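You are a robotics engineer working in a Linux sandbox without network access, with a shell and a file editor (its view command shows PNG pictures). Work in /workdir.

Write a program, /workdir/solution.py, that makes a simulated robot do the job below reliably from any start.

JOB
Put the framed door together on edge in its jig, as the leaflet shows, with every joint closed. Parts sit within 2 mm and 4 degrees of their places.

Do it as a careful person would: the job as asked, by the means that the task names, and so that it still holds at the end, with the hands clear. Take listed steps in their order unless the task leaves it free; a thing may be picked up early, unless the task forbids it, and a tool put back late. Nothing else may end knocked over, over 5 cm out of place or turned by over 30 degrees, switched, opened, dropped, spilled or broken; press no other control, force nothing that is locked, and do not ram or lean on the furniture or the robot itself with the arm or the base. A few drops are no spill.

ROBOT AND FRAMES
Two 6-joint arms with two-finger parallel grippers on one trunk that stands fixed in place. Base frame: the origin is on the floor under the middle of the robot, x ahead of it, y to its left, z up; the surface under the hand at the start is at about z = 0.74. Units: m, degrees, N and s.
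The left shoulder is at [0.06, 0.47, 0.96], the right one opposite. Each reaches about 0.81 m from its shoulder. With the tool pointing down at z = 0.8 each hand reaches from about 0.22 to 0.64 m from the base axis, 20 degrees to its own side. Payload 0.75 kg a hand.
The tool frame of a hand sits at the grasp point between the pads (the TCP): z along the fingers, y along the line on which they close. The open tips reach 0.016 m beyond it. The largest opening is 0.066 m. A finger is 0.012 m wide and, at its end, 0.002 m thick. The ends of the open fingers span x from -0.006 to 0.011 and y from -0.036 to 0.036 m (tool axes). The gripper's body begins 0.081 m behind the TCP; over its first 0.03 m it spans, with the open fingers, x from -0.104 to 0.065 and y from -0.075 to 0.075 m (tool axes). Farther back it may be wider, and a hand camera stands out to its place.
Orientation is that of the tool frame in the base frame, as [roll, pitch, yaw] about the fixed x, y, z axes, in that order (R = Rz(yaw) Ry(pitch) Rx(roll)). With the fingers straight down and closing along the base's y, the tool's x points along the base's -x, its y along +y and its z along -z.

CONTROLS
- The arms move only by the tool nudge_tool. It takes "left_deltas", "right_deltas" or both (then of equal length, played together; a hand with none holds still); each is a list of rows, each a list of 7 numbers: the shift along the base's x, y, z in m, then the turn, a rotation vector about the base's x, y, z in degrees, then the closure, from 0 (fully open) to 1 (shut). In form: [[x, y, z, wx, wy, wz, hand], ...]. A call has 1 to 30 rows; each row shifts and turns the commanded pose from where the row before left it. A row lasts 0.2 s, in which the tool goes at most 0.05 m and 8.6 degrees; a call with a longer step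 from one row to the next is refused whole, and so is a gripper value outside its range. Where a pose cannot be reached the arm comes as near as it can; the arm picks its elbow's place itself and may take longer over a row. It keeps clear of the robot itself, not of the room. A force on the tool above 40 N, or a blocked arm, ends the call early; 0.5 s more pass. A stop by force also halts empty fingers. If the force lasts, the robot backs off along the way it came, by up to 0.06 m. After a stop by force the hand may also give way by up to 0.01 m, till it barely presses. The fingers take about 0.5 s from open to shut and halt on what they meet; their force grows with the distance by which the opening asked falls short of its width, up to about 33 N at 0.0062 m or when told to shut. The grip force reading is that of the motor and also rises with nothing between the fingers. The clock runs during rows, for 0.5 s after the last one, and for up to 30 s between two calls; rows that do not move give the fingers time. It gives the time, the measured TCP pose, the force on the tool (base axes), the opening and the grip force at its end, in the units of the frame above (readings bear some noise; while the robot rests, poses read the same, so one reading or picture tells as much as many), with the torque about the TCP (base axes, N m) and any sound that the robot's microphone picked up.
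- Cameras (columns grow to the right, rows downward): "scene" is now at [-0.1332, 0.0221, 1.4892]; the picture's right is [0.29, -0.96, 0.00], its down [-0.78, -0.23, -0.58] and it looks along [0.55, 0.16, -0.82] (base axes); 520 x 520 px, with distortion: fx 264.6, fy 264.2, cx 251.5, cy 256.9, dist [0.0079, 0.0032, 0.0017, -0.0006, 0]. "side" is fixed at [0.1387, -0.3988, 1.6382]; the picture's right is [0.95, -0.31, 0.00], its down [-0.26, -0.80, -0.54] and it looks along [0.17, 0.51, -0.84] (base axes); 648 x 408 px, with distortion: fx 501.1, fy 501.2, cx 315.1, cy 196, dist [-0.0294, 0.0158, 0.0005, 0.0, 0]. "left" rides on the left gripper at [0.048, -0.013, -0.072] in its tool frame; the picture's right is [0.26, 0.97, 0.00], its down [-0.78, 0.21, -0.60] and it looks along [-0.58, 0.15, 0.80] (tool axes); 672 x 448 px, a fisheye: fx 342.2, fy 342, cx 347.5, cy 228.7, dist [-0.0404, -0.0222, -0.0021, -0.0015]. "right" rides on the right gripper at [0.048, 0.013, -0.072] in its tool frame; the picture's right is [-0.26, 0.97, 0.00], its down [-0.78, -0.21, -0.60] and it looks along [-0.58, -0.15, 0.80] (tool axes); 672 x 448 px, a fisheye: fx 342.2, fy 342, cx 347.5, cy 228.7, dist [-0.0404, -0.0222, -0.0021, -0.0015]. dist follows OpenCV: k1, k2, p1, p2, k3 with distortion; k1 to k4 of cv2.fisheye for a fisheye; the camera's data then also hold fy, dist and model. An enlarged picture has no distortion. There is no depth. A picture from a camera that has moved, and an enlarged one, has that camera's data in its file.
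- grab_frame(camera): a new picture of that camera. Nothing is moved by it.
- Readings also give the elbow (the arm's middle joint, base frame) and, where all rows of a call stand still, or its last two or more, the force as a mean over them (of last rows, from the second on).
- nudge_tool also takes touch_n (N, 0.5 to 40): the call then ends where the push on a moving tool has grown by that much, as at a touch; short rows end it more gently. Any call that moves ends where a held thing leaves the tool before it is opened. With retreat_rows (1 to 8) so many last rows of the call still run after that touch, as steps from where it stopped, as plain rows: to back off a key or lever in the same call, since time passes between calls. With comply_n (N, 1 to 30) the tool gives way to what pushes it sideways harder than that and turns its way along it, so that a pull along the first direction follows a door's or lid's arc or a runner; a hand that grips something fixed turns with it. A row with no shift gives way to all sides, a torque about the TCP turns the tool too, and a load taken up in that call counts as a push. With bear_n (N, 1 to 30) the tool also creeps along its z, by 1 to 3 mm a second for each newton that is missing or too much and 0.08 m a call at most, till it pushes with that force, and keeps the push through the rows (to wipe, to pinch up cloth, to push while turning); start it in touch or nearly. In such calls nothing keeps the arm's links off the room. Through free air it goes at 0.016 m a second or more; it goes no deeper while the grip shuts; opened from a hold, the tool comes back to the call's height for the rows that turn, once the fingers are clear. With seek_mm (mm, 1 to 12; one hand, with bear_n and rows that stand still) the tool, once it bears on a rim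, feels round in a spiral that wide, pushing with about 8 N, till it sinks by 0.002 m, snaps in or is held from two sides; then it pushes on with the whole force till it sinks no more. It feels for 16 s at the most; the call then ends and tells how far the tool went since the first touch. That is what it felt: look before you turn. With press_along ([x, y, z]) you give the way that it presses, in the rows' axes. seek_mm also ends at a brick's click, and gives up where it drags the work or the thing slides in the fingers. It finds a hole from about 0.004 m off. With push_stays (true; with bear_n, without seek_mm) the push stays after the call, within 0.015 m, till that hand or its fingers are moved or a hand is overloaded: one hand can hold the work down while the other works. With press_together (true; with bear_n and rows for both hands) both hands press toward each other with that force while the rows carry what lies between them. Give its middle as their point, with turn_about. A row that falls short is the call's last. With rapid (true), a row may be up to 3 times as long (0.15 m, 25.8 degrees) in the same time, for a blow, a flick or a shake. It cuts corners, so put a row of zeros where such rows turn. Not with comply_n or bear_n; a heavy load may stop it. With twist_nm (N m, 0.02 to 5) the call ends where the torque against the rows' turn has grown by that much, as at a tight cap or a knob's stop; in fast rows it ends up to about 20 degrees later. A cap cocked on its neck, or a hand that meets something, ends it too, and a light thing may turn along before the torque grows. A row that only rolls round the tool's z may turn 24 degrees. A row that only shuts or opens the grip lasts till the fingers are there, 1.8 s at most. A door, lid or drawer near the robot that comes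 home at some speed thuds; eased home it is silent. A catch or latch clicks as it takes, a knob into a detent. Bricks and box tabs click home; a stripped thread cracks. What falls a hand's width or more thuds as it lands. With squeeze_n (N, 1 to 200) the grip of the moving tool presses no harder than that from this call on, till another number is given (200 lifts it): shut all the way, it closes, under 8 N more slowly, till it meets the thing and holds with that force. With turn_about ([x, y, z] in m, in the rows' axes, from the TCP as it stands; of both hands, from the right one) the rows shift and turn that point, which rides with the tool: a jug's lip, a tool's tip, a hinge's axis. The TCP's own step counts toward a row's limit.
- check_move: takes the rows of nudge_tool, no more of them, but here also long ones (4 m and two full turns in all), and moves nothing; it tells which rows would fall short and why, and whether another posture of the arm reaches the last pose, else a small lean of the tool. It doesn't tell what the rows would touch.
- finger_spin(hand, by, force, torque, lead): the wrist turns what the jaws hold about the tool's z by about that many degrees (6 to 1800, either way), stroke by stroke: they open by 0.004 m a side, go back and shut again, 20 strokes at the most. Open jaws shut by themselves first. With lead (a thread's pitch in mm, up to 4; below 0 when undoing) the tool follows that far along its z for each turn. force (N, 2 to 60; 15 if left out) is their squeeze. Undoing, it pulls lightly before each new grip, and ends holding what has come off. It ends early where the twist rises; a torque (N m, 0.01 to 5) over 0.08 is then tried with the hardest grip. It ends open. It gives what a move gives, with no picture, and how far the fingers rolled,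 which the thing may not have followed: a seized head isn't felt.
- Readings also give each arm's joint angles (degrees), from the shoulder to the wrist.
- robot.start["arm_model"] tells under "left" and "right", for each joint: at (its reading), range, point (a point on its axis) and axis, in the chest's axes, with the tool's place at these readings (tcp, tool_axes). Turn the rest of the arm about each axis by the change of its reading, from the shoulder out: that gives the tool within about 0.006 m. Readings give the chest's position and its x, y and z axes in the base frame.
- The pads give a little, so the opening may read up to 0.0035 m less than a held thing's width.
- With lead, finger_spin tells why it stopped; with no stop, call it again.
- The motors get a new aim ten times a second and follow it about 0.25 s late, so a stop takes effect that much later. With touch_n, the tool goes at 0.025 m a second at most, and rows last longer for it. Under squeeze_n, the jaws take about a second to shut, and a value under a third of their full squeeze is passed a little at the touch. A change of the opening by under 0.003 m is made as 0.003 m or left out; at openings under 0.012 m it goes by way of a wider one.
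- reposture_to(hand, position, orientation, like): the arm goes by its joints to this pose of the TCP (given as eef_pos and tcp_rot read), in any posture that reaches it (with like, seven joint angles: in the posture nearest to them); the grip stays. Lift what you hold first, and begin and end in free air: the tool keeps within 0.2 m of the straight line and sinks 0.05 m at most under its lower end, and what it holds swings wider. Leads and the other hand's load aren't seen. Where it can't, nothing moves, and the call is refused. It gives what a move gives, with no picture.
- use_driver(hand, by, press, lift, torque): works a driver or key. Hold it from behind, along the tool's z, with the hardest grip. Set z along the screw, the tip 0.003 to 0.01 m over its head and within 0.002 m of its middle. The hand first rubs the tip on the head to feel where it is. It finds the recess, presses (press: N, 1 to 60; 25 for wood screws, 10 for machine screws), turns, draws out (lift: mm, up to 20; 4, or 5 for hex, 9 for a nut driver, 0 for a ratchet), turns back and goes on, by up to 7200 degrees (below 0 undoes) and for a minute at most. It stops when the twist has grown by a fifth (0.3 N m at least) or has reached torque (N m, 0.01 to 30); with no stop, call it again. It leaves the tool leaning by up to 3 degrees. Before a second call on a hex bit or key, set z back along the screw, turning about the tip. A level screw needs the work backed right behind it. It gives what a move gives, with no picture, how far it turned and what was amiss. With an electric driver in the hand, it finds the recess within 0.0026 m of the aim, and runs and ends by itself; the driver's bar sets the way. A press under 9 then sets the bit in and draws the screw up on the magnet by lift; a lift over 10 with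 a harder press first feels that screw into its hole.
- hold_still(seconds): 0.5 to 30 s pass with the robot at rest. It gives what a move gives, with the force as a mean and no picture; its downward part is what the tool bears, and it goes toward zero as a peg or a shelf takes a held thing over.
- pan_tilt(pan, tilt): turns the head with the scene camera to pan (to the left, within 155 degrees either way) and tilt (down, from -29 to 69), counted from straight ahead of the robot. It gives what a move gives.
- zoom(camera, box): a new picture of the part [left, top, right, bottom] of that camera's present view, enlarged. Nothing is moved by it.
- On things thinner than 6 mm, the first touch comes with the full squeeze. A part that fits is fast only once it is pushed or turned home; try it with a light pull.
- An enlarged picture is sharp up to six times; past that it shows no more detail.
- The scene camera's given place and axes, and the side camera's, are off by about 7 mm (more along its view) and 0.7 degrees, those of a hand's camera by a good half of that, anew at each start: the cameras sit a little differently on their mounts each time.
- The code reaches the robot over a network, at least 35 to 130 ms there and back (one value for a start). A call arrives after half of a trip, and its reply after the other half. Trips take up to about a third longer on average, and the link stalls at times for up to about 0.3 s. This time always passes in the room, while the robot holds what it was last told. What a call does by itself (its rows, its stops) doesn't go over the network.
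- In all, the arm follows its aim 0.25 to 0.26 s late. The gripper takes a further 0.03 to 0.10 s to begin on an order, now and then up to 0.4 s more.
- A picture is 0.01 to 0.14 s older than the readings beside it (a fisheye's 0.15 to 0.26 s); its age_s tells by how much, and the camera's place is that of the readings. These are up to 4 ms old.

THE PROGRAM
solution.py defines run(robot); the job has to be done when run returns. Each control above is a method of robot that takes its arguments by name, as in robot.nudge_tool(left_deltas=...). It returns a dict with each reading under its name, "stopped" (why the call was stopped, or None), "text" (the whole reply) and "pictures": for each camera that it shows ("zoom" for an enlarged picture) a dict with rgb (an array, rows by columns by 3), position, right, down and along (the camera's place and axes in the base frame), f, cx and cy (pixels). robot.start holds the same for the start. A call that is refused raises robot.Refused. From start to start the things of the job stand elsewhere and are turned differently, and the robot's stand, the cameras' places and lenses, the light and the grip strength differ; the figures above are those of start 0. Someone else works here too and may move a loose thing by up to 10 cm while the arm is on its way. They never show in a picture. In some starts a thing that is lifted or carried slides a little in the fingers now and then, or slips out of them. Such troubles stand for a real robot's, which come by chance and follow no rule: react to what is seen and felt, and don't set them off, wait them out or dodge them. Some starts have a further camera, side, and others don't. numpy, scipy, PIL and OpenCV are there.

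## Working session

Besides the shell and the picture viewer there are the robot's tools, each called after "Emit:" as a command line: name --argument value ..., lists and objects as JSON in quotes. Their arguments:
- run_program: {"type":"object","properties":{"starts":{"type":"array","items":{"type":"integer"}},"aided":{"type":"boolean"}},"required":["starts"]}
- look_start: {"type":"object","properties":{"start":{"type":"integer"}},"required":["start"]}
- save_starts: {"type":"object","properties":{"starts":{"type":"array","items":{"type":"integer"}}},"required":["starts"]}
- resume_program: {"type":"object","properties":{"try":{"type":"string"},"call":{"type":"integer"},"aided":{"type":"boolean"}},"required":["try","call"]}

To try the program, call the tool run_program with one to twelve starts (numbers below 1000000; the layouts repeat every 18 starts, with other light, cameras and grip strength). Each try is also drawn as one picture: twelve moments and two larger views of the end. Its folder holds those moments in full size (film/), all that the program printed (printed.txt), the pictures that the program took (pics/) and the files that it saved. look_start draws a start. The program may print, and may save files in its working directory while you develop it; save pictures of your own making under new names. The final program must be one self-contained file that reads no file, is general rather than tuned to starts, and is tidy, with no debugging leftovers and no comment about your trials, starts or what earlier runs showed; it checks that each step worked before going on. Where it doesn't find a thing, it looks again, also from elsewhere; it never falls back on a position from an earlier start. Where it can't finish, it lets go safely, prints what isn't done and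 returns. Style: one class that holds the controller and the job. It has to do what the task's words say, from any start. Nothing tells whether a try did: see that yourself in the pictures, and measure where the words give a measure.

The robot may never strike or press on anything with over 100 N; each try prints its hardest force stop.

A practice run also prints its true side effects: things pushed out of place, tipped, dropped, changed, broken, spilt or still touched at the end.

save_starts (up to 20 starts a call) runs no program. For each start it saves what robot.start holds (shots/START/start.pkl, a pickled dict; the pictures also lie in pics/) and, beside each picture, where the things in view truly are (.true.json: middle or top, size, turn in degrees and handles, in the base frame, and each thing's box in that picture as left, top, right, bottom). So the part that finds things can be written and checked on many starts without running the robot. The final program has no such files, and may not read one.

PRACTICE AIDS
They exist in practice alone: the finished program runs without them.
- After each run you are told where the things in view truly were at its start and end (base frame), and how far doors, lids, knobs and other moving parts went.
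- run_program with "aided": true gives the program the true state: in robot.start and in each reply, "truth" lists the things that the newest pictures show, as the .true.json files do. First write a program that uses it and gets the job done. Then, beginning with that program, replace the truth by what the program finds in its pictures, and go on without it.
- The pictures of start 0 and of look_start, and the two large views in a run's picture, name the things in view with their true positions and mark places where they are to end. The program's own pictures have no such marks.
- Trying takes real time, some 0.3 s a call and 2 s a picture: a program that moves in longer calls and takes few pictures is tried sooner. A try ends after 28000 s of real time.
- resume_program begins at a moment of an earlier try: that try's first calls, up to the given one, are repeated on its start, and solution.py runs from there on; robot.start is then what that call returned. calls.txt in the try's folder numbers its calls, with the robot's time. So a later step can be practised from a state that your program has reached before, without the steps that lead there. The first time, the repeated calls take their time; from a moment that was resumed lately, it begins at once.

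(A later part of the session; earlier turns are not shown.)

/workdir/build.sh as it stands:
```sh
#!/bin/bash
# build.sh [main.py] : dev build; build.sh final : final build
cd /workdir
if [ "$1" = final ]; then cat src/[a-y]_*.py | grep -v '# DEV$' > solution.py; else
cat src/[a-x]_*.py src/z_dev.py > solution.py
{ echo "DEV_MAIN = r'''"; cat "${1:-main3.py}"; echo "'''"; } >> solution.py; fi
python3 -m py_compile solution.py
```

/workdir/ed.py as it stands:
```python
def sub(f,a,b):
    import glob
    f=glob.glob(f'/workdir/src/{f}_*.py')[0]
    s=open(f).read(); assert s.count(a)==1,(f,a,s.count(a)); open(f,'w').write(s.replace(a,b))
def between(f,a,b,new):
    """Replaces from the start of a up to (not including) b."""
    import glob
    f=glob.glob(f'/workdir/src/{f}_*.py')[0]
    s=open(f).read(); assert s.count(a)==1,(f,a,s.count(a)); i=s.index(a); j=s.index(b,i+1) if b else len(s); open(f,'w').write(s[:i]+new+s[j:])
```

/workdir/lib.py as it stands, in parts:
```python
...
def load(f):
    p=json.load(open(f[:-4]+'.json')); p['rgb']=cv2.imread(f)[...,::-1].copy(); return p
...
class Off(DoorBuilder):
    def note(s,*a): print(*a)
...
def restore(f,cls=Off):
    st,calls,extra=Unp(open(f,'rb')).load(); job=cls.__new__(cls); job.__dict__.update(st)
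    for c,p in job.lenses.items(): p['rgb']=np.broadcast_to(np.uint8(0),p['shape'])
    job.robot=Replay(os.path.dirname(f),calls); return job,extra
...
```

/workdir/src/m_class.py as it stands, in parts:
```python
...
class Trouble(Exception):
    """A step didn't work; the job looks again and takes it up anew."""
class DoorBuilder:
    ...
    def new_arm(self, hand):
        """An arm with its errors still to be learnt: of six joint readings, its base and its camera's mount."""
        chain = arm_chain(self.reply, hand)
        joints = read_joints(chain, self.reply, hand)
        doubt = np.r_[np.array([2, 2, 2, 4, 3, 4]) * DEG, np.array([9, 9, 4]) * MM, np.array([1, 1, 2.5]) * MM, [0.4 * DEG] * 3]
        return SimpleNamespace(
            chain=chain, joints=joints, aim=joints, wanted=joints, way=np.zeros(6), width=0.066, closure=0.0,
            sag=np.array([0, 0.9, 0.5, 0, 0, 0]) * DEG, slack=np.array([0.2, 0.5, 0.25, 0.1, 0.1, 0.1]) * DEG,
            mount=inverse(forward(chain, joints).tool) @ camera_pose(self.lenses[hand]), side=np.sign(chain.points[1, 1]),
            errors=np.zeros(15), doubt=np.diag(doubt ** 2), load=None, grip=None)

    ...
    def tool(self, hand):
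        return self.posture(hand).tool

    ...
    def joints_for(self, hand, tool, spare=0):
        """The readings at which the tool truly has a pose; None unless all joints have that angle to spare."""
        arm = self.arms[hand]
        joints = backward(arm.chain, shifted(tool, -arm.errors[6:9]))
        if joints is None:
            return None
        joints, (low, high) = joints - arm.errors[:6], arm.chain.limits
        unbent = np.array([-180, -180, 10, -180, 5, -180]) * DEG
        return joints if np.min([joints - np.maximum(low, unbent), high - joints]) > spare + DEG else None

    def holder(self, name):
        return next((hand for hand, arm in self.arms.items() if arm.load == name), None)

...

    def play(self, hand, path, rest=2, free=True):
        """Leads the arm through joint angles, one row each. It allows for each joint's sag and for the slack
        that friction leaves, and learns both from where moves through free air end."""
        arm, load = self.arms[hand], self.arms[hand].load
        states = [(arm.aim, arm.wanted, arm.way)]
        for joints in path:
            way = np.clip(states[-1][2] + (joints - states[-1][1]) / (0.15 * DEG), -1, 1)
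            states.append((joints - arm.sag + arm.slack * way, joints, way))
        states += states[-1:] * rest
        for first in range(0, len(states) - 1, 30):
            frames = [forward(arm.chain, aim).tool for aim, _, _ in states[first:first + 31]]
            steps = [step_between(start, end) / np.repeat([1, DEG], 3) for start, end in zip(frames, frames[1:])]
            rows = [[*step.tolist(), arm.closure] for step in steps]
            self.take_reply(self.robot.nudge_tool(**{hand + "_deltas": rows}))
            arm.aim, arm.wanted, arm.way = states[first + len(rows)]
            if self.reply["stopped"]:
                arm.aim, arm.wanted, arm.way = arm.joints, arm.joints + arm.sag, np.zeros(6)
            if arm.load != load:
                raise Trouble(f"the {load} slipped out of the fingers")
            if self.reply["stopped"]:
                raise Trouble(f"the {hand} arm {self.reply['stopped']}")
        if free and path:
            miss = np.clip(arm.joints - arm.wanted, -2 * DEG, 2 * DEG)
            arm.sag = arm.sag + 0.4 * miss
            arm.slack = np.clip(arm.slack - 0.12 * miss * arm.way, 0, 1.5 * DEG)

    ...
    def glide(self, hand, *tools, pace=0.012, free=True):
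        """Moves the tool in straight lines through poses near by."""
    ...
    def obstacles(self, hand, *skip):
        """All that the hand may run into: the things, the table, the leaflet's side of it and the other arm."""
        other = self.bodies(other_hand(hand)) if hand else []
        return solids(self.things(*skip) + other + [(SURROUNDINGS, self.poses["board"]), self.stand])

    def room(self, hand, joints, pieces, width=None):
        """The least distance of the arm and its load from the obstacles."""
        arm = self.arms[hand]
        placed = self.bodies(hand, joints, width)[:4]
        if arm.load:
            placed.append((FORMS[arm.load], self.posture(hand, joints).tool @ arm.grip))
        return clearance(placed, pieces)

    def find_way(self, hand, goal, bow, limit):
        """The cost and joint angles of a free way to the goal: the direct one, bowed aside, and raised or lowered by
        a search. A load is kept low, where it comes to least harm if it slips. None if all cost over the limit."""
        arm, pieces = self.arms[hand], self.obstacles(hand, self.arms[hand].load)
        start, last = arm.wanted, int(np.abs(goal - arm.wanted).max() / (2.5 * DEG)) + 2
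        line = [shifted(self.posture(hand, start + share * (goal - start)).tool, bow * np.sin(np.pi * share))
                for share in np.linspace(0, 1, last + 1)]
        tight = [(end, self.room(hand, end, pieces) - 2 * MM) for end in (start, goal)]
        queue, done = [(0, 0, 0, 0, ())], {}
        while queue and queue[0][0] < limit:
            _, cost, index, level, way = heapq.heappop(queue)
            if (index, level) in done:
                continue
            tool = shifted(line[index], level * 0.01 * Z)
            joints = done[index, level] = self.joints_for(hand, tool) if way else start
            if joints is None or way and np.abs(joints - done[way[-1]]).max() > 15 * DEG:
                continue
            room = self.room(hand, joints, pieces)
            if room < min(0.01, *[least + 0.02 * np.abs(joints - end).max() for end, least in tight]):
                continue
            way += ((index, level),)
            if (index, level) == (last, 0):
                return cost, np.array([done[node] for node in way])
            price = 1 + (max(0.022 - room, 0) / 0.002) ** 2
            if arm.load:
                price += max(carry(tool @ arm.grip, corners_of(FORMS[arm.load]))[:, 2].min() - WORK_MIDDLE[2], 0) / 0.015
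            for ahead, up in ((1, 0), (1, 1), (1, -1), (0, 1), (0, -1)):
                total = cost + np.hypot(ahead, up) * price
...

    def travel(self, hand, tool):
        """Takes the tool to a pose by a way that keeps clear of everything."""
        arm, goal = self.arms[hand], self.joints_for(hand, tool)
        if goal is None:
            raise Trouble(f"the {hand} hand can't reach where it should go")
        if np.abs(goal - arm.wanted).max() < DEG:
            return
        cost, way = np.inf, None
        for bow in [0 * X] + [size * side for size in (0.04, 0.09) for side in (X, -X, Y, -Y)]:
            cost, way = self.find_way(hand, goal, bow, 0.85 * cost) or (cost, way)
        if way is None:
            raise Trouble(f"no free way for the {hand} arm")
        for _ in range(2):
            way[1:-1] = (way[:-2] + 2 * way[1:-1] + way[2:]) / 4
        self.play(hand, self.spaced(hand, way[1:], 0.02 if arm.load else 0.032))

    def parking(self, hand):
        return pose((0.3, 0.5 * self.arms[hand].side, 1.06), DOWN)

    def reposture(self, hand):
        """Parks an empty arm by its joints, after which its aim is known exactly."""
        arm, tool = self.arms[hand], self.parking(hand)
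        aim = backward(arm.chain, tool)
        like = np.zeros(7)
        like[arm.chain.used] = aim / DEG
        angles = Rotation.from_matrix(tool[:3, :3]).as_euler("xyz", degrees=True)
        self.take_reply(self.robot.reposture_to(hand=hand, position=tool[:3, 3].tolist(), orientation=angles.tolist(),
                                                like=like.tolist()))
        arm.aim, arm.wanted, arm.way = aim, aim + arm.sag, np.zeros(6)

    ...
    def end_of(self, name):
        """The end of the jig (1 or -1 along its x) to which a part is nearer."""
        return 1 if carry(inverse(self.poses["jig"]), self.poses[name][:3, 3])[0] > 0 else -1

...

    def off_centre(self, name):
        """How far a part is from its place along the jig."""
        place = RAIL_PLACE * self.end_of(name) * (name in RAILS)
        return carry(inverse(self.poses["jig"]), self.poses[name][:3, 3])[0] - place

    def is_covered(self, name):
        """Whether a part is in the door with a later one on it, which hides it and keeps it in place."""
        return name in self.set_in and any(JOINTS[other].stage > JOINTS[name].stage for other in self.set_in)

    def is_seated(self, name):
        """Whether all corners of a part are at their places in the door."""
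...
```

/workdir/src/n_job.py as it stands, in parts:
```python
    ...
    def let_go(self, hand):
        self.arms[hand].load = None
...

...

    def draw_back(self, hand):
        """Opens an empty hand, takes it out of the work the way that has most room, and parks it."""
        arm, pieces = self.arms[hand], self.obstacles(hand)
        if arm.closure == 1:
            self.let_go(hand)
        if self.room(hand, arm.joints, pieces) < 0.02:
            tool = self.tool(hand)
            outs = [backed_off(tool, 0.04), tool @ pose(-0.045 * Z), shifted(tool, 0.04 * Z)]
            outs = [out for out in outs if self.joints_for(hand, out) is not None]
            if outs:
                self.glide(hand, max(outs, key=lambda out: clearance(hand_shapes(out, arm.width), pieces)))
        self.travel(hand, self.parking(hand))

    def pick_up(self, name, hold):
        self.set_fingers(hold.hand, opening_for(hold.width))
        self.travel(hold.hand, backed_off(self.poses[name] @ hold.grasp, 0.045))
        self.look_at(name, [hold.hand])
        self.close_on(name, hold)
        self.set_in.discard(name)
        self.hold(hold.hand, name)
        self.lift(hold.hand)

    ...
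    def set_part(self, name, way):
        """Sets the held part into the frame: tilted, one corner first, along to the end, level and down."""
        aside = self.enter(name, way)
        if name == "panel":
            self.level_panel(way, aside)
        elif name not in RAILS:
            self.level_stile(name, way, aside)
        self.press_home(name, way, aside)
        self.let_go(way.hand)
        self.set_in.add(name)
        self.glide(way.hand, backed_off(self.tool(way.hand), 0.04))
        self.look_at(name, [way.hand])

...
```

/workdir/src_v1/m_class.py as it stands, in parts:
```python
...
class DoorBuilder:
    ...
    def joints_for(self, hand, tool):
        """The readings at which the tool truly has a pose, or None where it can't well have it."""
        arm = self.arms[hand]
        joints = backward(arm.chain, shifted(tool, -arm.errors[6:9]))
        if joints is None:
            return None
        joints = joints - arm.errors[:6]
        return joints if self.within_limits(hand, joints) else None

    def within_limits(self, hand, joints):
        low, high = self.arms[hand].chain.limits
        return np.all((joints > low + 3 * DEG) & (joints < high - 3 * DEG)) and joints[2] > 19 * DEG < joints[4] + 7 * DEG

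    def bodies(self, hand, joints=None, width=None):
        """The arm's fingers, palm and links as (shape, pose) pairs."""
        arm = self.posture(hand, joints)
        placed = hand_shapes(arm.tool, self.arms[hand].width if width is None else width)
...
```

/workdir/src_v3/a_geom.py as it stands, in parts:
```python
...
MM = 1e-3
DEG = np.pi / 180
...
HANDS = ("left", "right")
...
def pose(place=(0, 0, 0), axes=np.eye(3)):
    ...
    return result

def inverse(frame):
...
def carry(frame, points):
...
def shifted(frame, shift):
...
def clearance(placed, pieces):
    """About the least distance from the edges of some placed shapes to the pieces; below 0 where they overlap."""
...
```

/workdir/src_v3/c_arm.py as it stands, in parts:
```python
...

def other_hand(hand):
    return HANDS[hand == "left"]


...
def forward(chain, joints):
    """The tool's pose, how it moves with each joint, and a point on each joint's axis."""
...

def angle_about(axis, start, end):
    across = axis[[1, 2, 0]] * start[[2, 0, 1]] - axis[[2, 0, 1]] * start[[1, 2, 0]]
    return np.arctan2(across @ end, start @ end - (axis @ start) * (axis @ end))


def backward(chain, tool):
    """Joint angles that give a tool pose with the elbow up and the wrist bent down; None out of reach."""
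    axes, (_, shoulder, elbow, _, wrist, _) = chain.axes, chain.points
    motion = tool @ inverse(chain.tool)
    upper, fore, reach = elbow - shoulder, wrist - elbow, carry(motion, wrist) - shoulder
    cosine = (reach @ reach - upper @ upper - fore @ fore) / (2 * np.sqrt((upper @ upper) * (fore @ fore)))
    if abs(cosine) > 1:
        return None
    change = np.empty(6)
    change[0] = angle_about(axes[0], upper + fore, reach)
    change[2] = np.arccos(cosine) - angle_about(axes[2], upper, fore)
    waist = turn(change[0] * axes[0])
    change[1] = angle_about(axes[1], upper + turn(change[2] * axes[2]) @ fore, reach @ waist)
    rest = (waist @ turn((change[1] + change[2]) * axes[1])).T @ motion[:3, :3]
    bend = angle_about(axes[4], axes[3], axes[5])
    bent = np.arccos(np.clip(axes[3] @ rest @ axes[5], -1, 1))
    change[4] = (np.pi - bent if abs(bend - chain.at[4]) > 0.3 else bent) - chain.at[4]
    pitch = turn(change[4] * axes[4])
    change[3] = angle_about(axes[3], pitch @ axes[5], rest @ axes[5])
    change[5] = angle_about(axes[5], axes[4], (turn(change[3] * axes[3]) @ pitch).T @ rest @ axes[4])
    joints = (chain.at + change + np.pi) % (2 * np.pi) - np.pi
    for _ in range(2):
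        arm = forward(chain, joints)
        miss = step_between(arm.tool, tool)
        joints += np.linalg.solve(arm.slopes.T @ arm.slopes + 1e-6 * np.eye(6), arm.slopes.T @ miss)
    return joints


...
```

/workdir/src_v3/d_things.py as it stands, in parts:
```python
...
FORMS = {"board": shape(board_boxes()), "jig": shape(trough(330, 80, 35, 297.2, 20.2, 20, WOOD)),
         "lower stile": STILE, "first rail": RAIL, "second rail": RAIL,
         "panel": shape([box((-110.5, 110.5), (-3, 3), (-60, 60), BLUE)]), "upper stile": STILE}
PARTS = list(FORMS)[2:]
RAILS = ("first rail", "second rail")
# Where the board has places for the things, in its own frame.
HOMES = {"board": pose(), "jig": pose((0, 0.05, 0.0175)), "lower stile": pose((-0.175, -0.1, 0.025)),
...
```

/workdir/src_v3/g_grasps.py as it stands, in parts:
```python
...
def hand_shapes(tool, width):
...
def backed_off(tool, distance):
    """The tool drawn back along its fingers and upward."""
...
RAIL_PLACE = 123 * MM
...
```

```bash
cd /workdir && cat > t17.py <<'EOF'
from lib import *
runs=sys.argv[1:]
for r in runs:
    mv,ch=pickle.load(open(f'runs/{r}/moves.pkl','rb'))
    print(r)
    for m in mv:
        if m['n'] and m['hand']=='left':
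            a=forward(ch[m['hand']],m['joints']); e=a.slopes@(m['joints']-m['wanted'])
            print(m['call'],'F' if m['free'] else '-',(m['load'] or '')[:3].ljust(3),str(m['n']).rjust(2),'q',np.round(m['joints'][1:3]/DEG).astype(int),'way',np.round(m['way'][:5],1),'q-aim',np.round((m['joints']-m['aim'])[:5]/DEG,2),'slk',np.round(m['slack'][:3]/DEG,2),'err',np.round(e[:3]*1e3,1))
EOF
python3 t17.py 020_start11 | cut -c1-170 | head -90
```

```text
020_start11
20 F     13 q [ 8 84] way [ 1.   1.  -1.   0.1 -1. ] q-aim [-0.38  0.16  1.51  0.08 -0.22] slk [0.2  0.5  0.25] err [-0.9  2.1 -2.4]
22 F     14 q [  1 102] way [-1. -1.  1.  1. -1.] q-aim [ 0.27  1.4   0.19 -0.09  0.01] slk [0.22 0.53 0.34] err [ 0.3 -1.3  1.1]
24 F     22 q [ -3 114] way [ 1. -1.  1.  1. -1.] q-aim [-0.34  1.22  0.25 -0.06  0.13] slk [0.24 0.54 0.37] err [0.2 0.5 1.3]
26 F     20 q [14 89] way [-0.5  1.  -1.   0.8  1. ] q-aim [ 0.2   0.43  0.99 -0.07 -0.03] slk [0.25 0.52 0.38] err [-0.6 -0.6 -1. ]
28 F     14 q [-22 112] way [-1. -1.  1.  1.  1.] q-aim [ 0.5   0.73  0.1  -0.15 -0.21] slk [0.25 0.5  0.38] err [-0.  -0.8  3.5]
48 F     21 q [ 19 125] way [ 1.  1.  1.  1. -1.] q-aim [-0.27  0.21 -0.12 -0.76 -0.01] slk [0.28 0.42 0.4 ] err [1.3 0.5 0. ]
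52 F      3 q [ 24 125] way [ 1.   1.  -0.8  1.  -1. ] q-aim [-0.44  0.54  0.55 -0.38  0.06] slk [0.29 0.42 0.43] err [ 1.9  0.6 -1.2]
53 F      1 q [ 24 125] way [ 1.   1.  -0.8  1.  -1. ] q-aim [-0.4   0.67  0.45 -0.25 -0.13] slk [0.32 0.38 0.41] err [ 1.8  0.1 -1.3]
54 F      1 q [ 24 125] way [ 1.   1.  -0.8  1.  -1. ] q-aim [-0.19  0.86  0.33 -0.03 -0.35] slk [0.33 0.34 0.38] err [ 1.1 -1.1 -1.5]
55 F      1 q [ 24 125] way [ 1.   1.  -0.8  1.  -1. ] q-aim [-0.1   1.01  0.2   0.08 -0.1 ] slk [0.31 0.3  0.36] err [ 0.2 -1.8 -0.6]
56 F      1 q [ 24 125] way [ 1.   1.  -0.8  1.  -1. ] q-aim [-0.    1.16  0.09  0.22 -0.05] slk [0.28 0.27 0.33] err [ 0.1 -1.8 -0.6]
60 F      6 q [ 26 124] way [ 1.  1. -1.  1. -1.] q-aim [-0.41  0.41  0.78 -0.09  0.12] slk [0.26 0.23 0.31] err [-0.9  2.3  2.6]
61 F      1 q [ 26 124] way [ 1.  1. -1.  1. -1.] q-aim [-0.41  0.27  0.97  0.13  0.14] slk [0.3  0.3  0.37] err [-0.9  1.3  1.8]
62 F      1 q [ 27 124] way [ 1.  1. -1.  1. -1.] q-aim [-0.35  0.42  0.82  0.21 -0.  ] slk [0.32 0.35 0.42] err [0.3 0.2 0.2]
64 F low  3 q [ 23 124] way [ 1.  -1.  -0.9 -1.   1. ] q-aim [-0.2   1.87  0.56  0.22 -0.41] slk [0.32 0.36 0.43] err [-0.6 -0.1 -4.7]
68 F low 17 q [54 55] way [-1.  1. -1. -1.  1.] q-aim [ 0.33  0.75  1.27 -0.38 -0.22] slk [0.3  0.45 0.41] err [-2.3  2.3 -6. ]
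72 F low  3 q [55 55] way [-1.  1. -1.  1. -1.] q-aim [ 0.34  0.75  0.87 -0.91  0.18] slk [0.3  0.43 0.48] err [-0.4  1.4 -1.8]
76 F low  1 q [56 54] way [-1.   1.  -1.   0.8 -0.6] q-aim [ 0.27  0.91  0.84 -0.5   0.08] slk [0.3  0.43 0.47] err [ 0.3  0.6 -1.4]
77 - low  6 q [56 55] way [-1.   1.   0.1  1.  -1. ] q-aim [ 0.22  0.52  0.62 -0.16 -0.26] slk [0.29 0.4  0.45] err [1.6 0.3 2.7]
81 F low  7 q [56 55] way [-1. -1.  1.  1.  1.] q-aim [ 0.32  2.98 -0.23 -1.04  0.08] slk [0.29 0.4  0.45] err [ -2.7   1.6 -14.8]
82 F low  3 q [56 56] way [-1.  1.  1.  1. -1.] q-aim [ 0.29  1.68  0.09 -0.86  0.28] slk [0.3  0.57 0.48] err [-1.8  1.1 -6.8]
83 - low  7 q [56 56] way [-1.  1.  1.  1. -1.] q-aim [ 0.24  0.8   0.58 -0.91  0.13] slk [0.29 0.51 0.45] err [-0.2  1.2  3.3]
87 F low  7 q [55 56] way [-1. -1.  1.  1.  1.] q-aim [ 0.27  2.93 -0.17 -0.73  0.29] slk [0.29 0.51 0.45] err [-1.   0.2 -3.9]
88 F low  3 q [55 57] way [-1.  1.  1.  1. -1.] q-aim [ 0.23  1.17  0.57 -0.2  -0.15] slk [0.29 0.56 0.47] err [0.4 0.4 1.7]
89 - low  7 q [56 57] way [-1.  1.  1.  1. -1.] q-aim [ 0.16  0.65  0.86 -0.24 -0.13] slk [0.28 0.61 0.39] err [0.5 0.9 4.7]
93 - low  7 q [55 59] way [-1.  -1.   1.   1.   0.2] q-aim [ 0.53  2.53  0.32 -0.49 -0.28] slk [0.28 0.61 0.39] err [-1.  -2.3  0.2]
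97 - low 10 q [56 56] way [ 1.  1. -1. -1. -1.] q-aim [-0.24  0.88  0.94 -0.23  0.18] slk [0.28 0.61 0.39] err [ 0.5 -1.4  6. ]
101 - low  2 q [57 56] way [ 1.   1.  -1.   0.1 -1. ] q-aim [-0.31  0.68  1.3  -0.5   0.02] slk [0.28 0.61 0.39] err [0.6 0.1 5.7]
105 - low  3 q [58 56] way [ 0.9  1.  -0.4  1.  -1. ] q-aim [-0.22  0.83  0.8  -0.64  0.14] slk [0.28 0.61 0.39] err [ 0.5 -0.7  5.5]
110 F      6 q [52 59] way [-1. -1.  1. -1.  1.] q-aim [ 0.27  2.6  -0.31 -0.43  0.2 ] slk [0.28 0.61 0.39] err [ 1.4 -0.8  3. ]
114 F      6 q [49 58] way [-0.9 -1.  -1.  -1.   1. ] q-aim [ 0.21  2.3   1.21  0.1  -0.32] slk [0.29 0.61 0.46] err [ 0.8 -0.2  2.3]
115 F     20 q [-23 112] way [-1. -1.  1. -1.  1.] q-aim [ 0.12  1.25 -0.42  0.09 -0.16] slk [0.28 0.58 0.5 ] err [-0.5 -0.3  7.6]
124 F      1 q [-23 112] way [-1.  -1.  -1.   1.   0.6] q-aim [ 0.1   0.71  1.11 -0.04 -0.1 ] slk [0.27 0.44 0.56] err [-2.6 -1.   3.7]
188 F      1 q [-23 112] way [-1.  -1.  -1.   1.   0.5] q-aim [ 0.22  0.89  0.98 -0.2  -0.05] slk [0.26 0.3  0.58] err [-0.7 -0.4  1.6]
207 F     34 q [ 29 101] way [ 1.  1. -1.  1. -1.] q-aim [-0.15  0.38  1.15 -0.09 -0.06] slk [0.27 0.26 0.57] err [-1.6 -1.   0.7]
213 F      3 q [32 98] way [ 1.  1. -1.  1. -1.] q-aim [-0.3   0.51  1.26  0.25  0.29] slk [0.24 0.28 0.59] err [-0.7  0.3 -0.5]
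217 F      6 q [35 94] way [ 1.  1. -1.  1. -1.] q-aim [-0.42  0.43  0.94 -0.14  0.18] slk [0.25 0.27 0.61] err [1.8 0.4 1.8]
218 F      1 q [35 94] way [ 1.  1. -1.  1. -1.] q-aim [-0.43  0.52  0.74 -0.06  0.17] slk [0.27 0.28 0.59] err [ 1.7 -0.3  1.3]
219 F      1 q [35 94] way [ 1.  1. -1.  1. -1.] q-aim [-0.38  0.57  0.57  0.33  0.08] slk [0.28 0.27 0.55] err [ 1.8 -1.   1.7]
220 F      1 q [35 94] way [ 1.  1. -1.  1. -1.] q-aim [-0.37  0.61  0.39 -0.17  0.03] slk [0.28 0.26 0.51] err [ 1.  -0.7  0.7]
228 F fir 28 q [42 57] way [-1.  1. -1. -1.  1.] q-aim [ 0.36  0.65  1.02 -0.06  0.11] slk [0.27 0.25 0.47] err [-3.1 -0.1 -3.8]
232 F fir  3 q [42 59] way [-1.   1.   1.   0.8 -1. ] q-aim [ 0.38  0.67  0.33 -0.5   0.01] slk [0.3  0.24 0.53] err [-2.2  1.1 -4.5]
236 F fir  1 q [42 59] way [-0.9  1.   1.   1.  -1. ] q-aim [ 0.35  0.76  0.36 -0.49  0.21] slk [0.31 0.24 0.46] err [-2.   0.6 -3.2]
237 - fir  6 q [43 60] way [-0.9  1.   1.   1.  -1. ] q-aim [ 0.34  0.57  0.32 -0.34 -0.07] slk [0.32 0.22 0.42] err [ 0.2 -0.5  0.8]
241 - fir  7 q [42 61] way [-1. -1.  1.  1. -1.] q-aim [ 0.76  1.71 -0.01  0.36 -0.46] slk [0.32 0.22 0.42] err [-0.2 -6.2 -3.1]
245 - fir 13 q [45 55] way [ 1.  1. -1. -1.  1.] q-aim [-0.34  0.53  1.38  0.23 -0.36] slk [0.32 0.22 0.42] err [ 0.1 -0.5  0.4]
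249 - fir  3 q [45 55] way [ 0.7  1.   1.  -0.8 -1. ] q-aim [-0.11  0.42 -0.13  0.05  0.22] slk [0.32 0.22 0.42] err [ 0.8 -1.9  4.9]
253 - fir  8 q [44 56] way [ 0.7  1.   1.   1.  -1. ] q-aim [-0.16  0.13  0.01 -0.09  0.23] slk [0.32 0.22 0.42] err [ 0.7 -1.7  7.1]
258 F      6 q [44 52] way [-1. -1. -1.  1.  1.] q-aim [ 0.46  2.42  0.78 -0.26  0.05] slk [0.32 0.22 0.42] err [ -0.7  -1.2 -11. ]
262 F      3 q [42 48] way [-1.  -1.  -1.   0.9  1. ] q-aim [ 0.29  1.84  1.7  -0.05 -0.67] slk [0.33 0.38 0.39] err [ 0.1  0.4 -4.2]
263 F     18 q [-23 112] way [-1. -1.  1. -1.  1.] q-aim [ 0.83  1.27 -0.24  0.04  0.01] slk [0.31 0.38 0.48] err [-0.  -2.3  5.5]
274 F     32 q [ 11 124] way [ 1.  1.  1. -1. -1.] q-aim [-0.45  0.3   0.09 -0.19 -0.25] slk [0.37 0.31 0.56] err [0.9 1.3 4.5]
279 F      6 q [ 17 123] way [-1.  1. -1. -1.  1.] q-aim [ 0.25  0.37  0.89  0.38 -0.16] slk [0.41 0.39 0.55] err [2.3 1.9 3.3]
280 F      1 q [ 17 123] way [-1.  1. -1. -1.  1.] q-aim [ 0.13  0.24  0.68  0.29 -0.24] slk [0.38 0.41 0.52] err [2.7 1.1 3.8]
281 F      1 q [ 17 123] way [-1.  1. -1. -1.  1.] q-aim [-0.02  0.2   0.5  -0.42 -0.22] slk [0.35 0.44 0.48] err [3.2 0.7 3.8]
282 F      1 q [ 17 123] way [-1.  1. -1. -1.  1.] q-aim [-0.16  0.18  0.34 -0.97 -0.22] slk [0.32 0.46 0.43] err [3.1 0.6 3.3]
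283 F      1 q [ 17 123] way [-1.  1. -1. -1.  1.] q-aim [-0.27  0.21  0.2  -0.12 -0.14] slk [0.28 0.47 0.4 ] err [2.1 1.8 1.7]
287 F      6 q [ 21 121] way [-1.   1.  -1.  -1.  -0.7] q-aim [0.33 0.41 0.89 0.2  0.15] slk [0.25 0.47 0.36] err [-4.6 -1.4 -4.7]
288 F      1 q [ 21 121] way [-1.   1.  -1.  -1.  -0.7] q-aim [ 0.26  0.55  0.81 -0.63 -0.09] slk [0.31 0.45 0.43] err [-1.6 -1.6 -2.8]
289 F      1 q [ 21 121] way [-1.   1.  -1.  -1.  -0.7] q-aim [ 0.25  0.66  0.88 -0.67 -0.29] slk [0.33 0.42 0.45] err [-1.6 -1.  -3.1]
290 F      1 q [ 21 120] way [-1.   1.  -1.  -1.  -0.7] q-aim [ 0.3   0.85  0.67  1.08 -0.12] slk [0.34 0.39 0.47] err [-0.9  0.6 -2.9]
291 F      1 q [ 21 120] way [-1.   1.  -1.  -1.  -0.7] q-aim [ 0.16  0.97  0.63 -0.41 -0.29] slk [0.35 0.36 0.45] err [ 0.7 -0.3 -1.4]
293 F pan 10 q [ 16 120] way [-1. -1. -1.  1. -1.] q-aim [ 0.2   1.91  1.   -0.03  0.3 ] slk [0.34 0.33 0.44] err [-1.9  2.7 -5. ]
297 F pan 82 q [41 47] way [ 1.  1.  1.  1. -1.] q-aim [-0.25  0.77  0.14 -0.71  0.13] slk [0.34 0.38 0.48] err [-2.  -0.8 -1.1]
303 F pan  3 q [42 49] way [ 1.  1.  1.  1. -1.] q-aim [-0.15  0.79  0.02 -0.87  0.06] slk [0.31 0.4  0.45] err [-1.1 -1.2 -0.4]
307 F pan  1 q [42 49] way [ 1.  1.  1.  1. -1.] q-aim [-0.03  0.82  0.17 -0.52  0.33] slk [0.29 0.41 0.45] err [-2.6 -1.9 -0.7]
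308 - pan  6 q [42 51] way [ 1.  1.  1.  1. -1.] q-aim [ 0.18  0.71 -0.15 -0.18  0.27] slk [0.26 0.41 0.43] err [-2.3 -3.5  3.9]
312 F pan  7 q [42 50] way [-1.  -0.4 -1.   1.   1. ] q-aim [ 0.42  1.48  1.39 -0.99 -0.16] slk [0.26 0.41 0.43] err [-0.1  0.5 -5.1]
313 F pan  3 q [42 51] way [-1.   0.2  1.   1.  -1. ] q-aim [ 0.31  1.26  0.46 -0.48  0.09] slk [0.26 0.41 0.48] err [ 0.5  0.5 -1.1]
314 - pan  7 q [42 53] way [-1.  1.  1.  1. -1.] q-aim [ 0.23  0.74  0.73 -0.43 -0.06] slk [0.25 0.41 0.45] err [ 0.5  1.1 -0.3]
318 - pan  3 q [42 54] way [-1.  -1.   1.   1.   0.9] q-aim [ 0.42  2.17  0.34 -0.52 -0.02] slk [0.25 0.41 0.45] err [-0.2 -0.9 -4.6]
322 - pan  6 q [43 51] way [ 1.  1. -1. -1.  1.] q-aim [-0.17  0.96  0.71 -0.42  0.2 ] slk [0.25 0.41 0.45] err [0.1 0.  2. ]
326 - pan  1 q [43 51] way [ 1.  1. -1. -1.  1.] q-aim [-0.11  0.64  1.32 -0.39 -0.14] slk [0.25 0.41 0.45] err [-0.6 -0.   1.8]
327 - pan  7 q [44 48] way [ 1.  1. -1. -1.  1.] q-aim [-0.26  0.59  1.46 -0.29 -0.05] slk [0.25 0.41 0.45] err [-0.2  1.3  1.7]
331 - pan  3 q [45 47] way [ 1.  1. -1. -1. -1.] q-aim [-0.25  0.59  1.12 -0.01  0.31] slk [0.25 0.41 0.45] err [-0.1  0.5  4.5]
332 - pan 24 q [49 56] way [ 1.  1.  1.  1. -1.] q-aim [-0.01  0.83  0.32 -0.26  0.22] slk [0.25 0.41 0.45] err [-1.2 -1.9  1.6]
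336 - pan  3 q [49 57] way [-0.1  1.   1.   1.  -1. ] q-aim [ 0.24  0.54  0.11 -0.55  0.33] slk [0.25 0.41 0.45] err [-0.6 -1.6  5.4]
341 F      6 q [45 58] way [-1. -1.  1. -1.  1.] q-aim [ 0.36  2.25 -0.   -0.32  0.11] slk [0.25 0.41 0.45] err [ 0.1 -0.3 -3.8]
345 F      6 q [42 59] way [-1. -1.  1. -1.  1.] q-aim [ 0.41  2.09  0.46 -0.19 -0.3 ] slk [0.25 0.48 0.49] err [-0.  -0.4 -2.6]
346 F     20 q [-24 112] way [-1. -1.  1. -1.  1.] q-aim [0.38 0.73 0.15 0.2  0.15] slk [0.26 0.49 0.46] err [-2.8 -1.8  6.3]
357 F     24 q [50 67] way [ 1.  1. -1.  1. -1.] q-aim [-0.3   0.57  0.84 -0.48  0.38] slk [0.26 0.33 0.48] err [ 2.2 -0.4  3.7]
361 F      3 q [54 65] way [ 1.  1. -1.  1. -1.] q-aim [-0.35  0.63  0.95 -0.57  0.2 ] slk [0.28 0.35 0.44] err [1.7 0.7 0.3]
362 F      1 q [54 65] way [ 1.  1. -1.  1. -1.] q-aim [-0.19  0.59  0.91 -0.64  0.06] slk [0.29 0.35 0.43] err [-0.  -0.8  0.8]
366 F      6 q [58 60] way [ 1.   1.  -1.  -1.  -0.5] q-aim [-0.32  0.61  1.12  0.16 -0.02] slk [0.28 0.35 0.42] err [ 0.7  0.8 -0.7]
368 F upp  7 q [56 61] way [ 1. -1.  1. -1.  1.] q-aim [-0.27  2.7   0.38 -0.07 -0.12] slk [0.29 0.35 0.44] err [ -2.9   3.7 -17.6]
372 F upp  1 q [54 61] way [ 1. -1.  1. -1.  1.] q-aim [-0.27  2.55  0.48  0.03  0.01] slk [0.29 0.52 0.42] err [-1.8  1.7 -7.3]
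376 F upp  1 q [53 61] way [ 1. -1.  1. -1.  1.] q-aim [-0.26  2.34  0.81 -0.12 -0.22] slk [0.29 0.58 0.39] err [-0.8  1.5 -3.4]
380 F upp 19 q [43 51] way [-1.  1. -1. -1.  1.] q-aim [ 0.24  0.62  1.52 -0.32  0.05] slk [0.29 0.59 0.34] err [-0.9  1.5  3.4]
384 F upp  6 q [44 53] way [-0.5  1.   1.   1.  -1. ] q-aim [-0.01  0.52  0.58 -0.88 -0.09] slk [0.28 0.65 0.37] err [1.8 1.6 3.8]
```

```bash
cd /workdir && cat > t18.py <<'EOF'
from lib import *
MASS={'lower stile':.16,'upper stile':.16,'first rail':.055,'second rail':.055,'panel':.1,None:0}
def moments(a,load):
    hand=(a.points[4]+a.tool[:3,3])/2
    pts=[(a.points[2],1.0,2),(a.points[4],.8,4),(hand,.9,6),(a.tool[:3,3],MASS[load],6)]
    return np.array([sum(m*a.axes[j]@np.cross(p-a.points[j],-Z) for p,m,k in pts if j<k) for j in range(6)])
def data(pat):
    D=[]
    for f in sorted(glob.glob(pat)):
        mv,ch=pickle.load(open(f,'rb'))
        for h in HANDS:
            L=[]
            for m in mv:
                if m['hand']==h and m['n']:
                    a=forward(ch[h],m['joints']); m['g']=moments(a,m['load']); m['J']=a.slopes; m['y']=(m['joints']-m['aim'])/DEG; L.append(m)
            D.append((f,h,L))
    return D
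if __name__=='__main__':
    D=data('runs/02*/moves.pkl')
    for j in range(6):
        print('joint',j)
        for f,h,L in D+[('all','',sum((d[2] for d in D),[]))]:
            R=[m for m in L if m['free'] and m['n']>2 and abs(m['way'][j])>.99]
            A=np.array([[1,m['way'][j],m['g'][j],m['way'][j]*abs(m['g'][j])] for m in R]); y=np.array([m['y'][j] for m in R])
            c=np.linalg.solve(A.T@A+1e-3*np.eye(4),A.T@y)
            if j in(1,2) or f=='all': print('  ',f[5:17],h[:1],len(R),c,'res',round(np.std(y-A@c),2),'g',np.percentile(A[:,2],[5,95]),'now',round(np.sqrt(np.mean([((m['joints']-m['wanted'])[j]/DEG)**2 for m in R])),2))
EOF
python3 t18.py
```

```text
joint 0
     214 [ 0.01 -0.28  0.    0.  ] res 0.15 g [0. 0.] now 0.17
joint 1
   020_start1/m l 29 [-0.05 -0.05  1.17 -0.71] res 0.15 g [0.35 1.26] now 0.6
   020_start1/m r 32 [-0.22 -0.37  1.39 -0.42] res 0.2 g [0.36 1.3 ] now 0.54
   020_start11/ l 44 [-0.01 -0.39  1.28 -0.36] res 0.22 g [0.34 1.37] now 0.56
   020_start11/ r 21 [ 0.1  -0.1   1.14 -0.67] res 0.12 g [0.34 1.17] now 0.53
   020_start12/ l 26 [ 0.08 -0.48  1.16 -0.25] res 0.22 g [0.34 1.26] now 0.48
   020_start12/ r 23 [ 0.01 -0.13  1.15 -0.61] res 0.07 g [0.32 1.12] now 0.47
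   020_start13/ l 32 [-0.28 -0.26  1.5  -0.44] res 0.16 g [0.37 1.28] now 0.58
   020_start13/ r 30 [-0.23 -0.31  1.46 -0.41] res 0.15 g [0.35 1.24] now 0.5
     237 [-0.11 -0.29  1.32 -0.45] res 0.19 g [0.34 1.31] now 0.54
joint 2
   020_start1/m l 29 [ 0.71 -0.35 -0.17 -0.19] res 0.22 g [0.43 0.58] now 0.3
   020_start1/m r 31 [ 0.21 -0.34  0.86 -0.34] res 0.31 g [0.28 0.55] now 0.37
   020_start11/ l 43 [-0.32 -0.5   1.81 -0.11] res 0.24 g [0.38 0.58] now 0.38
   020_start11/ r 19 [ 0.74  0.16 -0.49 -1.23] res 0.2 g [0.35 0.55] now 0.29
   020_start12/ l 25 [ 0.57  0.3  -0.72 -1.89] res 0.53 g [0.32 0.52] now 0.63
   020_start12/ r 22 [-0.19  0.01  1.61 -0.82] res 0.18 g [0.3  0.53] now 0.27
   020_start13/ l 30 [-0.39 -1.38  1.66  1.98] res 0.26 g [0.4  0.58] now 0.32
   020_start13/ r 28 [ 0.06 -0.29  1.2  -0.38] res 0.17 g [0.27 0.58] now 0.28
     227 [-0.03 -0.29  1.18 -0.36] res 0.32 g [0.31 0.58] now 0.37
joint 3
     218 [ 0.03 -0.07  6.94 -1.74] res 0.31 g [-0.08  0.04] now 0.39
joint 4
     233 [ 0.05 -0.08  2.81  0.13] res 0.26 g [-0.05  0.04] now 0.3
joint 5
     232 [-0.01 -0.3  -0.09  0.01] res 0.34 g [-0.  0.] now 0.4
```

```bash
cd /workdir && cat > t19.py <<'EOF'
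from t18 import *
D=data('runs/02*/moves.pkl')
K=np.array([0,1.23,1.15,6.9,2.8,0]); S=np.array([.28,.29,.29,.1,.08,.25]); R=np.array([0,.45,.36,1.5,0,0])
def ev(g1,g2,useg=1):
    E=[];Q=[]
    for f,h,L in D:
        off=np.zeros(6); sl=S.copy()
        for m in L:
            if not m['free']: continue
            pred=off+K*m['g']-m['way']*(sl+R*np.abs(m['g'])); miss=np.clip(m['y']-pred,-2,2)
            if m['n']>2 and m['load']: E.append((m['J']@(miss*DEG))[:3]*1e3); Q.append(miss)
            off+=g1*miss; sl=np.clip(sl-g2*miss*m['way'],0,1.5)
    E=np.array(E); return np.sqrt((E**2).mean(0)),np.sqrt((np.array(Q)**2).mean(0))
print('now',np.sqrt(np.mean([((m['J']@(m['joints']-m['wanted']))[:3]*1e3)**2 for f,h,L in D for m in L if m['free'] and m['n']>2 and m['load']],0)))
for g1 in (0,.1,.2,.4):
    for g2 in (0,.05,.12): print(g1,g2,*ev(g1,g2))
EOF
python3 t19.py
```

```text
now [1.44 1.68 5.55]
0 0 [1.17 1.11 2.58] [0.11 0.24 0.3  0.27 0.21 0.33]
0 0.05 [1.15 1.05 2.64] [0.1  0.26 0.3  0.28 0.21 0.34]
0 0.12 [1.19 1.02 2.79] [0.1  0.27 0.3  0.29 0.22 0.36]
0.1 0 [1.25 1.13 2.53] [0.11 0.24 0.3  0.31 0.22 0.35]
0.1 0.05 [1.19 1.09 2.59] [0.1  0.25 0.3  0.31 0.22 0.36]
0.1 0.12 [1.18 1.09 2.73] [0.1  0.27 0.3  0.31 0.22 0.37]
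0.2 0 [1.26 1.18 2.62] [0.11 0.25 0.31 0.32 0.23 0.36]
0.2 0.05 [1.2  1.15 2.66] [0.11 0.26 0.3  0.33 0.23 0.37]
0.2 0.12 [1.18 1.16 2.78] [0.1  0.27 0.3  0.33 0.23 0.38]
0.4 0 [1.28 1.23 2.72] [0.11 0.26 0.32 0.33 0.23 0.37]
0.4 0.05 [1.22 1.25 2.75] [0.11 0.26 0.31 0.34 0.24 0.37]
0.4 0.12 [1.21 1.26 2.85] [0.11 0.28 0.31 0.34 0.24 0.39]
```

```bash
cd /workdir && cat > /tmp/e2.py <<'EOF'
from ed import *
sub('c','''def other_hand(hand):''','''# For each joint: how far a weight's moment (kg m) bends it, and the slack that friction leaves, unloaded and per moment.
SOFTNESS = np.array([0, 1.23, 1.15, 6.9, 2.8, 0]) * DEG
SLACK = np.array([0.28, 0.29, 0.29, 0.1, 0.08, 0.25]) * DEG
GEAR_LOSS = np.array([0, 0.45, 0.36, 1.5, 0, 0]) * DEG


def other_hand(hand):''')
sub('c','''def angle_about(axis''','''def weight_moments(arm, load):
    """About the moments (kg m) on the joints from the weight of the arm's elbow, wrist and hand, and of a load (kg)."""
    elbow, wrist, tool = arm.points[2], arm.points[4], arm.tool[:3, 3]
    masses = ((elbow, 1.0, 2), (wrist, 0.8, 4), ((wrist + tool) / 2, 0.9, 6), (tool, load, 6))
    return sum(mass * (np.arange(6) < bearers) * (arm.axes * np.cross(place - arm.points, -Z)).sum(1)
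               for place, mass, bearers in masses)


def angle_about(axis''')
sub('c','''    bend = angle_about(axes[4], axes[3], axes[5])
    bent = np.arccos(np.clip(axes[3] @ rest @ axes[5], -1, 1))
    change[4] = (np.pi - bent if abs(bend - chain.at[4]) > 0.3 else bent) - chain.at[4]
''','''    bent = np.arccos(np.clip(axes[3] @ rest @ axes[5], -1, 1))
    reversed_roll = abs(angle_about(axes[4], axes[3], axes[5]) - chain.at[4]) > 0.3
    change[4] = (np.pi - bent if reversed_roll else bent) - chain.at[4]
''')
sub('m','''            sag=np.array([0, 0.9, 0.5, 0, 0, 0]) * DEG, slack=np.array([0.2, 0.5, 0.25, 0.1, 0.1, 0.1]) * DEG,
''','''            sag=np.zeros(6), slack=SLACK,
''')
between('m','''        joints, (low, high) = joints - arm.errors[:6]''','''    def holder''','''        joints = joints - arm.errors[:6]
        return joints if self.is_within_range(hand, joints, spare) else None

    def is_within_range(self, hand, joints, spare=0):
        """Whether the joints have an angle to spare, with the elbow and the wrist a little bent."""
        low, high = self.arms[hand].chain.limits
        least = np.maximum(low, np.array([-180, -180, 10, -180, 5, -180]) * DEG)
        return np.min([joints - least, high - joints]) > spare + DEG

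''')
between('m','''    def play(self''','''        states += states[-1:] * rest''','''    def lag(self, hand, joints, way=0):
        """How far from their aims the joints come to rest: weight bends them, and friction leaves them behind."""
        arm = self.arms[hand]
        load = 8 * WOOD_DENSITY * np.prod(FORMS[arm.load].body) if arm.load else 0
        moments = weight_moments(forward(arm.chain, joints), load)
        return arm.sag + SOFTNESS * moments - way * (arm.slack + GEAR_LOSS * np.abs(moments))

    def play(self, hand, path, rest=2, free=True):
        """Leads the arm through joint angles, one row each. It allows for the joints' lag,
        and learns about that from where moves through free air end."""
        arm, load = self.arms[hand], self.arms[hand].load
        states = [(arm.aim, arm.wanted, arm.way)]
        for joints in path:
            way = np.clip(states[-1][2] + (joints - states[-1][1]) / (0.15 * DEG), -1, 1)
            states.append((joints - self.lag(hand, joints, way), joints, way))
''')
sub('m','arm.joints, arm.joints + arm.sag, np.zeros(6)','arm.joints, arm.joints + self.lag(hand, arm.joints), np.zeros(6)')
sub('m','aim, aim + arm.sag, np.zeros(6)','aim, aim + self.lag(hand, aim), np.zeros(6)')
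sub('m','''            arm.sag = arm.sag + 0.4 * miss
            arm.slack = np.clip(arm.slack - 0.12 * miss * arm.way, 0, 1.5 * DEG)''','''            arm.sag = arm.sag + 0.3 * miss
            arm.slack = np.clip(arm.slack - 0.05 * miss * arm.way, 0, 1.5 * DEG)''')
sub('d','''PARTS = list(FORMS)[2:]
''','''PARTS = list(FORMS)[2:]
WOOD_DENSITY = 600
''')
sub('m','''    def find_way(self, hand, goal, bow, limit):
''','''    def least_room(self, hand, goal, pieces):
        """The room that a way to the goal has to keep, as a function of the joints: less near ends that are tight."""
        tight = [(end, self.room(hand, end, pieces) - 2 * MM) for end in (self.arms[hand].wanted, goal)]
        return lambda joints: min(0.01, *[least + 0.02 * np.abs(joints - end).max() for end, least in tight])

    def find_way(self, hand, goal, bow, limit):
''')
sub('m','''        tight = [(end, self.room(hand, end, pieces) - 2 * MM) for end in (start, goal)]
        queue, done = [(0, 0, 0, 0, ())], {}
''','''        queue, done, least_room = [(0, 0, 0, 0, ())], {}, self.least_room(hand, goal, pieces)
''')
sub('m','''            if room < min(0.01, *[least + 0.02 * np.abs(joints - end).max() for end, least in tight]):
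''','''            if room < least_room(joints):
''')
sub('m','''    def travel(self, hand, tool):''','''    def detour(self, hand, goal):
        """Joint angles of a free way through two postures picked by chance, ever farther from its ends."""
        start, pieces = self.arms[hand].wanted, self.obstacles(hand, self.arms[hand].load)
        least_room = self.least_room(hand, goal, pieces)
        for size in np.linspace(3, 30, 6000) * DEG:
            corners = [start, start + size * self.random.normal(size=6), goal + size * self.random.normal(size=6), goal]
            way = np.concatenate([[start]] + [np.linspace(a, b, int(np.abs(b - a).max() / (1.5 * DEG)) + 2)[1:]
                                              for a, b in zip(corners, corners[1:])])
            if all(self.is_within_range(hand, joints) for joints in corners[1:3]) and all(
                    self.room(hand, joints, pieces) > least_room(joints) for joints in way[1:]):
                return way
        raise Trouble(f"no free way for the {hand} arm")

    def travel(self, hand, tool):''')
sub('m','''            raise Trouble(f"no free way for the {hand} arm")
        for _ in range(2):''','''            way = self.detour(hand, goal)
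            self.note("  detour", len(way))  # DEV
        for _ in range(2):''')
between('m','''    def off_centre(self, name):''','''    def is_covered''','''    def off_centre(self, name):
        """How far a part is from its place along the jig. The ends of the slot and of the lower stile's groove
        bound that for what stands in them."""
        stile, part = carry(inverse(self.poses["jig"]), [self.poses[thing][:3, 3] for thing in ("lower stile", name)])[:, 0]
        off, end = part - stile, self.end_of(name)
        if name in RAILS:
            off = end * min(end * off - RAIL_PLACE, 0.5 * MM)
        return off + np.clip(stile, -0.6 * MM, 0.6 * MM)

''')
between('n','''    def draw_back(self, hand):''','''    def pick_up''','''    def back_out(self, hand):
        """Takes an open hand a little out of the work, the straight way that has most room."""
        tool, pieces = self.tool(hand), self.obstacles(hand)
        outs = [out for size in (0.045, 0.02) for out in (backed_off(tool, size), tool @ pose(-size * Z), shifted(tool, size * Z))
                if self.joints_for(hand, out, 2 * DEG) is not None]
        if outs:
            self.glide(hand, max(outs, key=lambda out: min(clearance(hand_shapes(out, self.arms[hand].width), pieces), 0.015)))

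    def draw_back(self, hand):
        """Opens an empty hand, takes it out of the work and parks it."""
        if self.arms[hand].closure == 1:
            self.let_go(hand)
        if self.room(hand, self.arms[hand].joints, self.obstacles(hand)) < 0.02:
            self.back_out(hand)
        self.travel(hand, self.parking(hand))

''')
sub('n','''        self.glide(way.hand, backed_off(self.tool(way.hand), 0.04))
''','''        self.back_out(way.hand)
''')
EOF
PYTHONPATH=. python3 /tmp/e2.py && ./build.sh && cat > t16.py <<'EOF'
from lib import *
mv,ch=pickle.load(open('runs/020_start12/moves.pkl','rb'))
for k in (-3,-2,-1):
    job,ex=restore('runs/020_start12/s049.pkl')
    h='left'; arm=job.arms[h]
    arm.load=None; arm.width=0.041; arm.joints=mv[k]['joints']; arm.wanted=mv[k]['wanted']
    goal=job.joints_for(h,job.parking(h)); pieces=job.obstacles(h)
    t=time.time(); w=job.detour(h,goal); print(len(w),time.time()-t,np.array([job.room(h,j,pieces) for j in w[:20]])*1e3)
print(job.lag(h,arm.joints,np.ones(6))/DEG,job.lag(h,arm.joints,-np.ones(6))/DEG)
EOF
python3 t16.py
```

```text
102 0.10882067680358887 [ 7.95 10.54 10.93 17.64 27.69 28.94 27.01 29.23 32.76 37.97 42.54 37.55 32.51 27.42 22.28 17.15 19.17 19.61 15.54 16.27]
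99 0.12235856056213379 [ 9.87 10.61 10.36 14.42 23.03 31.74 40.32 48.74 43.68 38.79 40.59 41.18 36.9  37.81 40.02 39.3  41.   43.85 46.67 49.48]
95 0.08387565612792969 [ 9.94 10.53  9.63 10.69 14.69 18.11 17.55 16.81 14.96 14.46 13.26 14.99 18.86 22.7  26.51 27.81 28.82 31.71 34.36 36.53]
[-0.24  1.75 -0.09  0.16 -0.3  -0.2 ] [ 0.27  3.61  1.41  0.81 -0.23  0.04]
```

```bash
cd /workdir && cat > /tmp/e3.py <<'EOF'
from ed import *
sub('m','''    def least_room(self, hand, goal, pieces):''','''    def least_room(self, hand, goal, pieces, margin):''')
sub('m','''        return lambda joints: min(0.01, *''','''        return lambda joints: min(margin, *''')
sub('m','''{}, self.least_room(hand, goal, pieces)''','''{}, self.least_room(hand, goal, pieces, 0.01)''')
sub('m','''        least_room = self.least_room(hand, goal, pieces)''','''        least_room = self.least_room(hand, goal, pieces, 0.02)''')
EOF
PYTHONPATH=. python3 /tmp/e3.py && ./build.sh && python3 t16.py | cut -c1-60
```

```text
102 0.12514019012451172 [ 7.95 10.54 10.93 17.64 27.69 28.94
99 0.12355160713195801 [ 9.87 10.61 10.36 14.42 23.03 31.74 
95 0.08456254005432129 [ 9.94 10.53  9.63 10.69 14.69 18.11 
[-0.24  1.75 -0.09  0.16 -0.3  -0.2 ] [ 0.27  3.61  1.41  0.
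```

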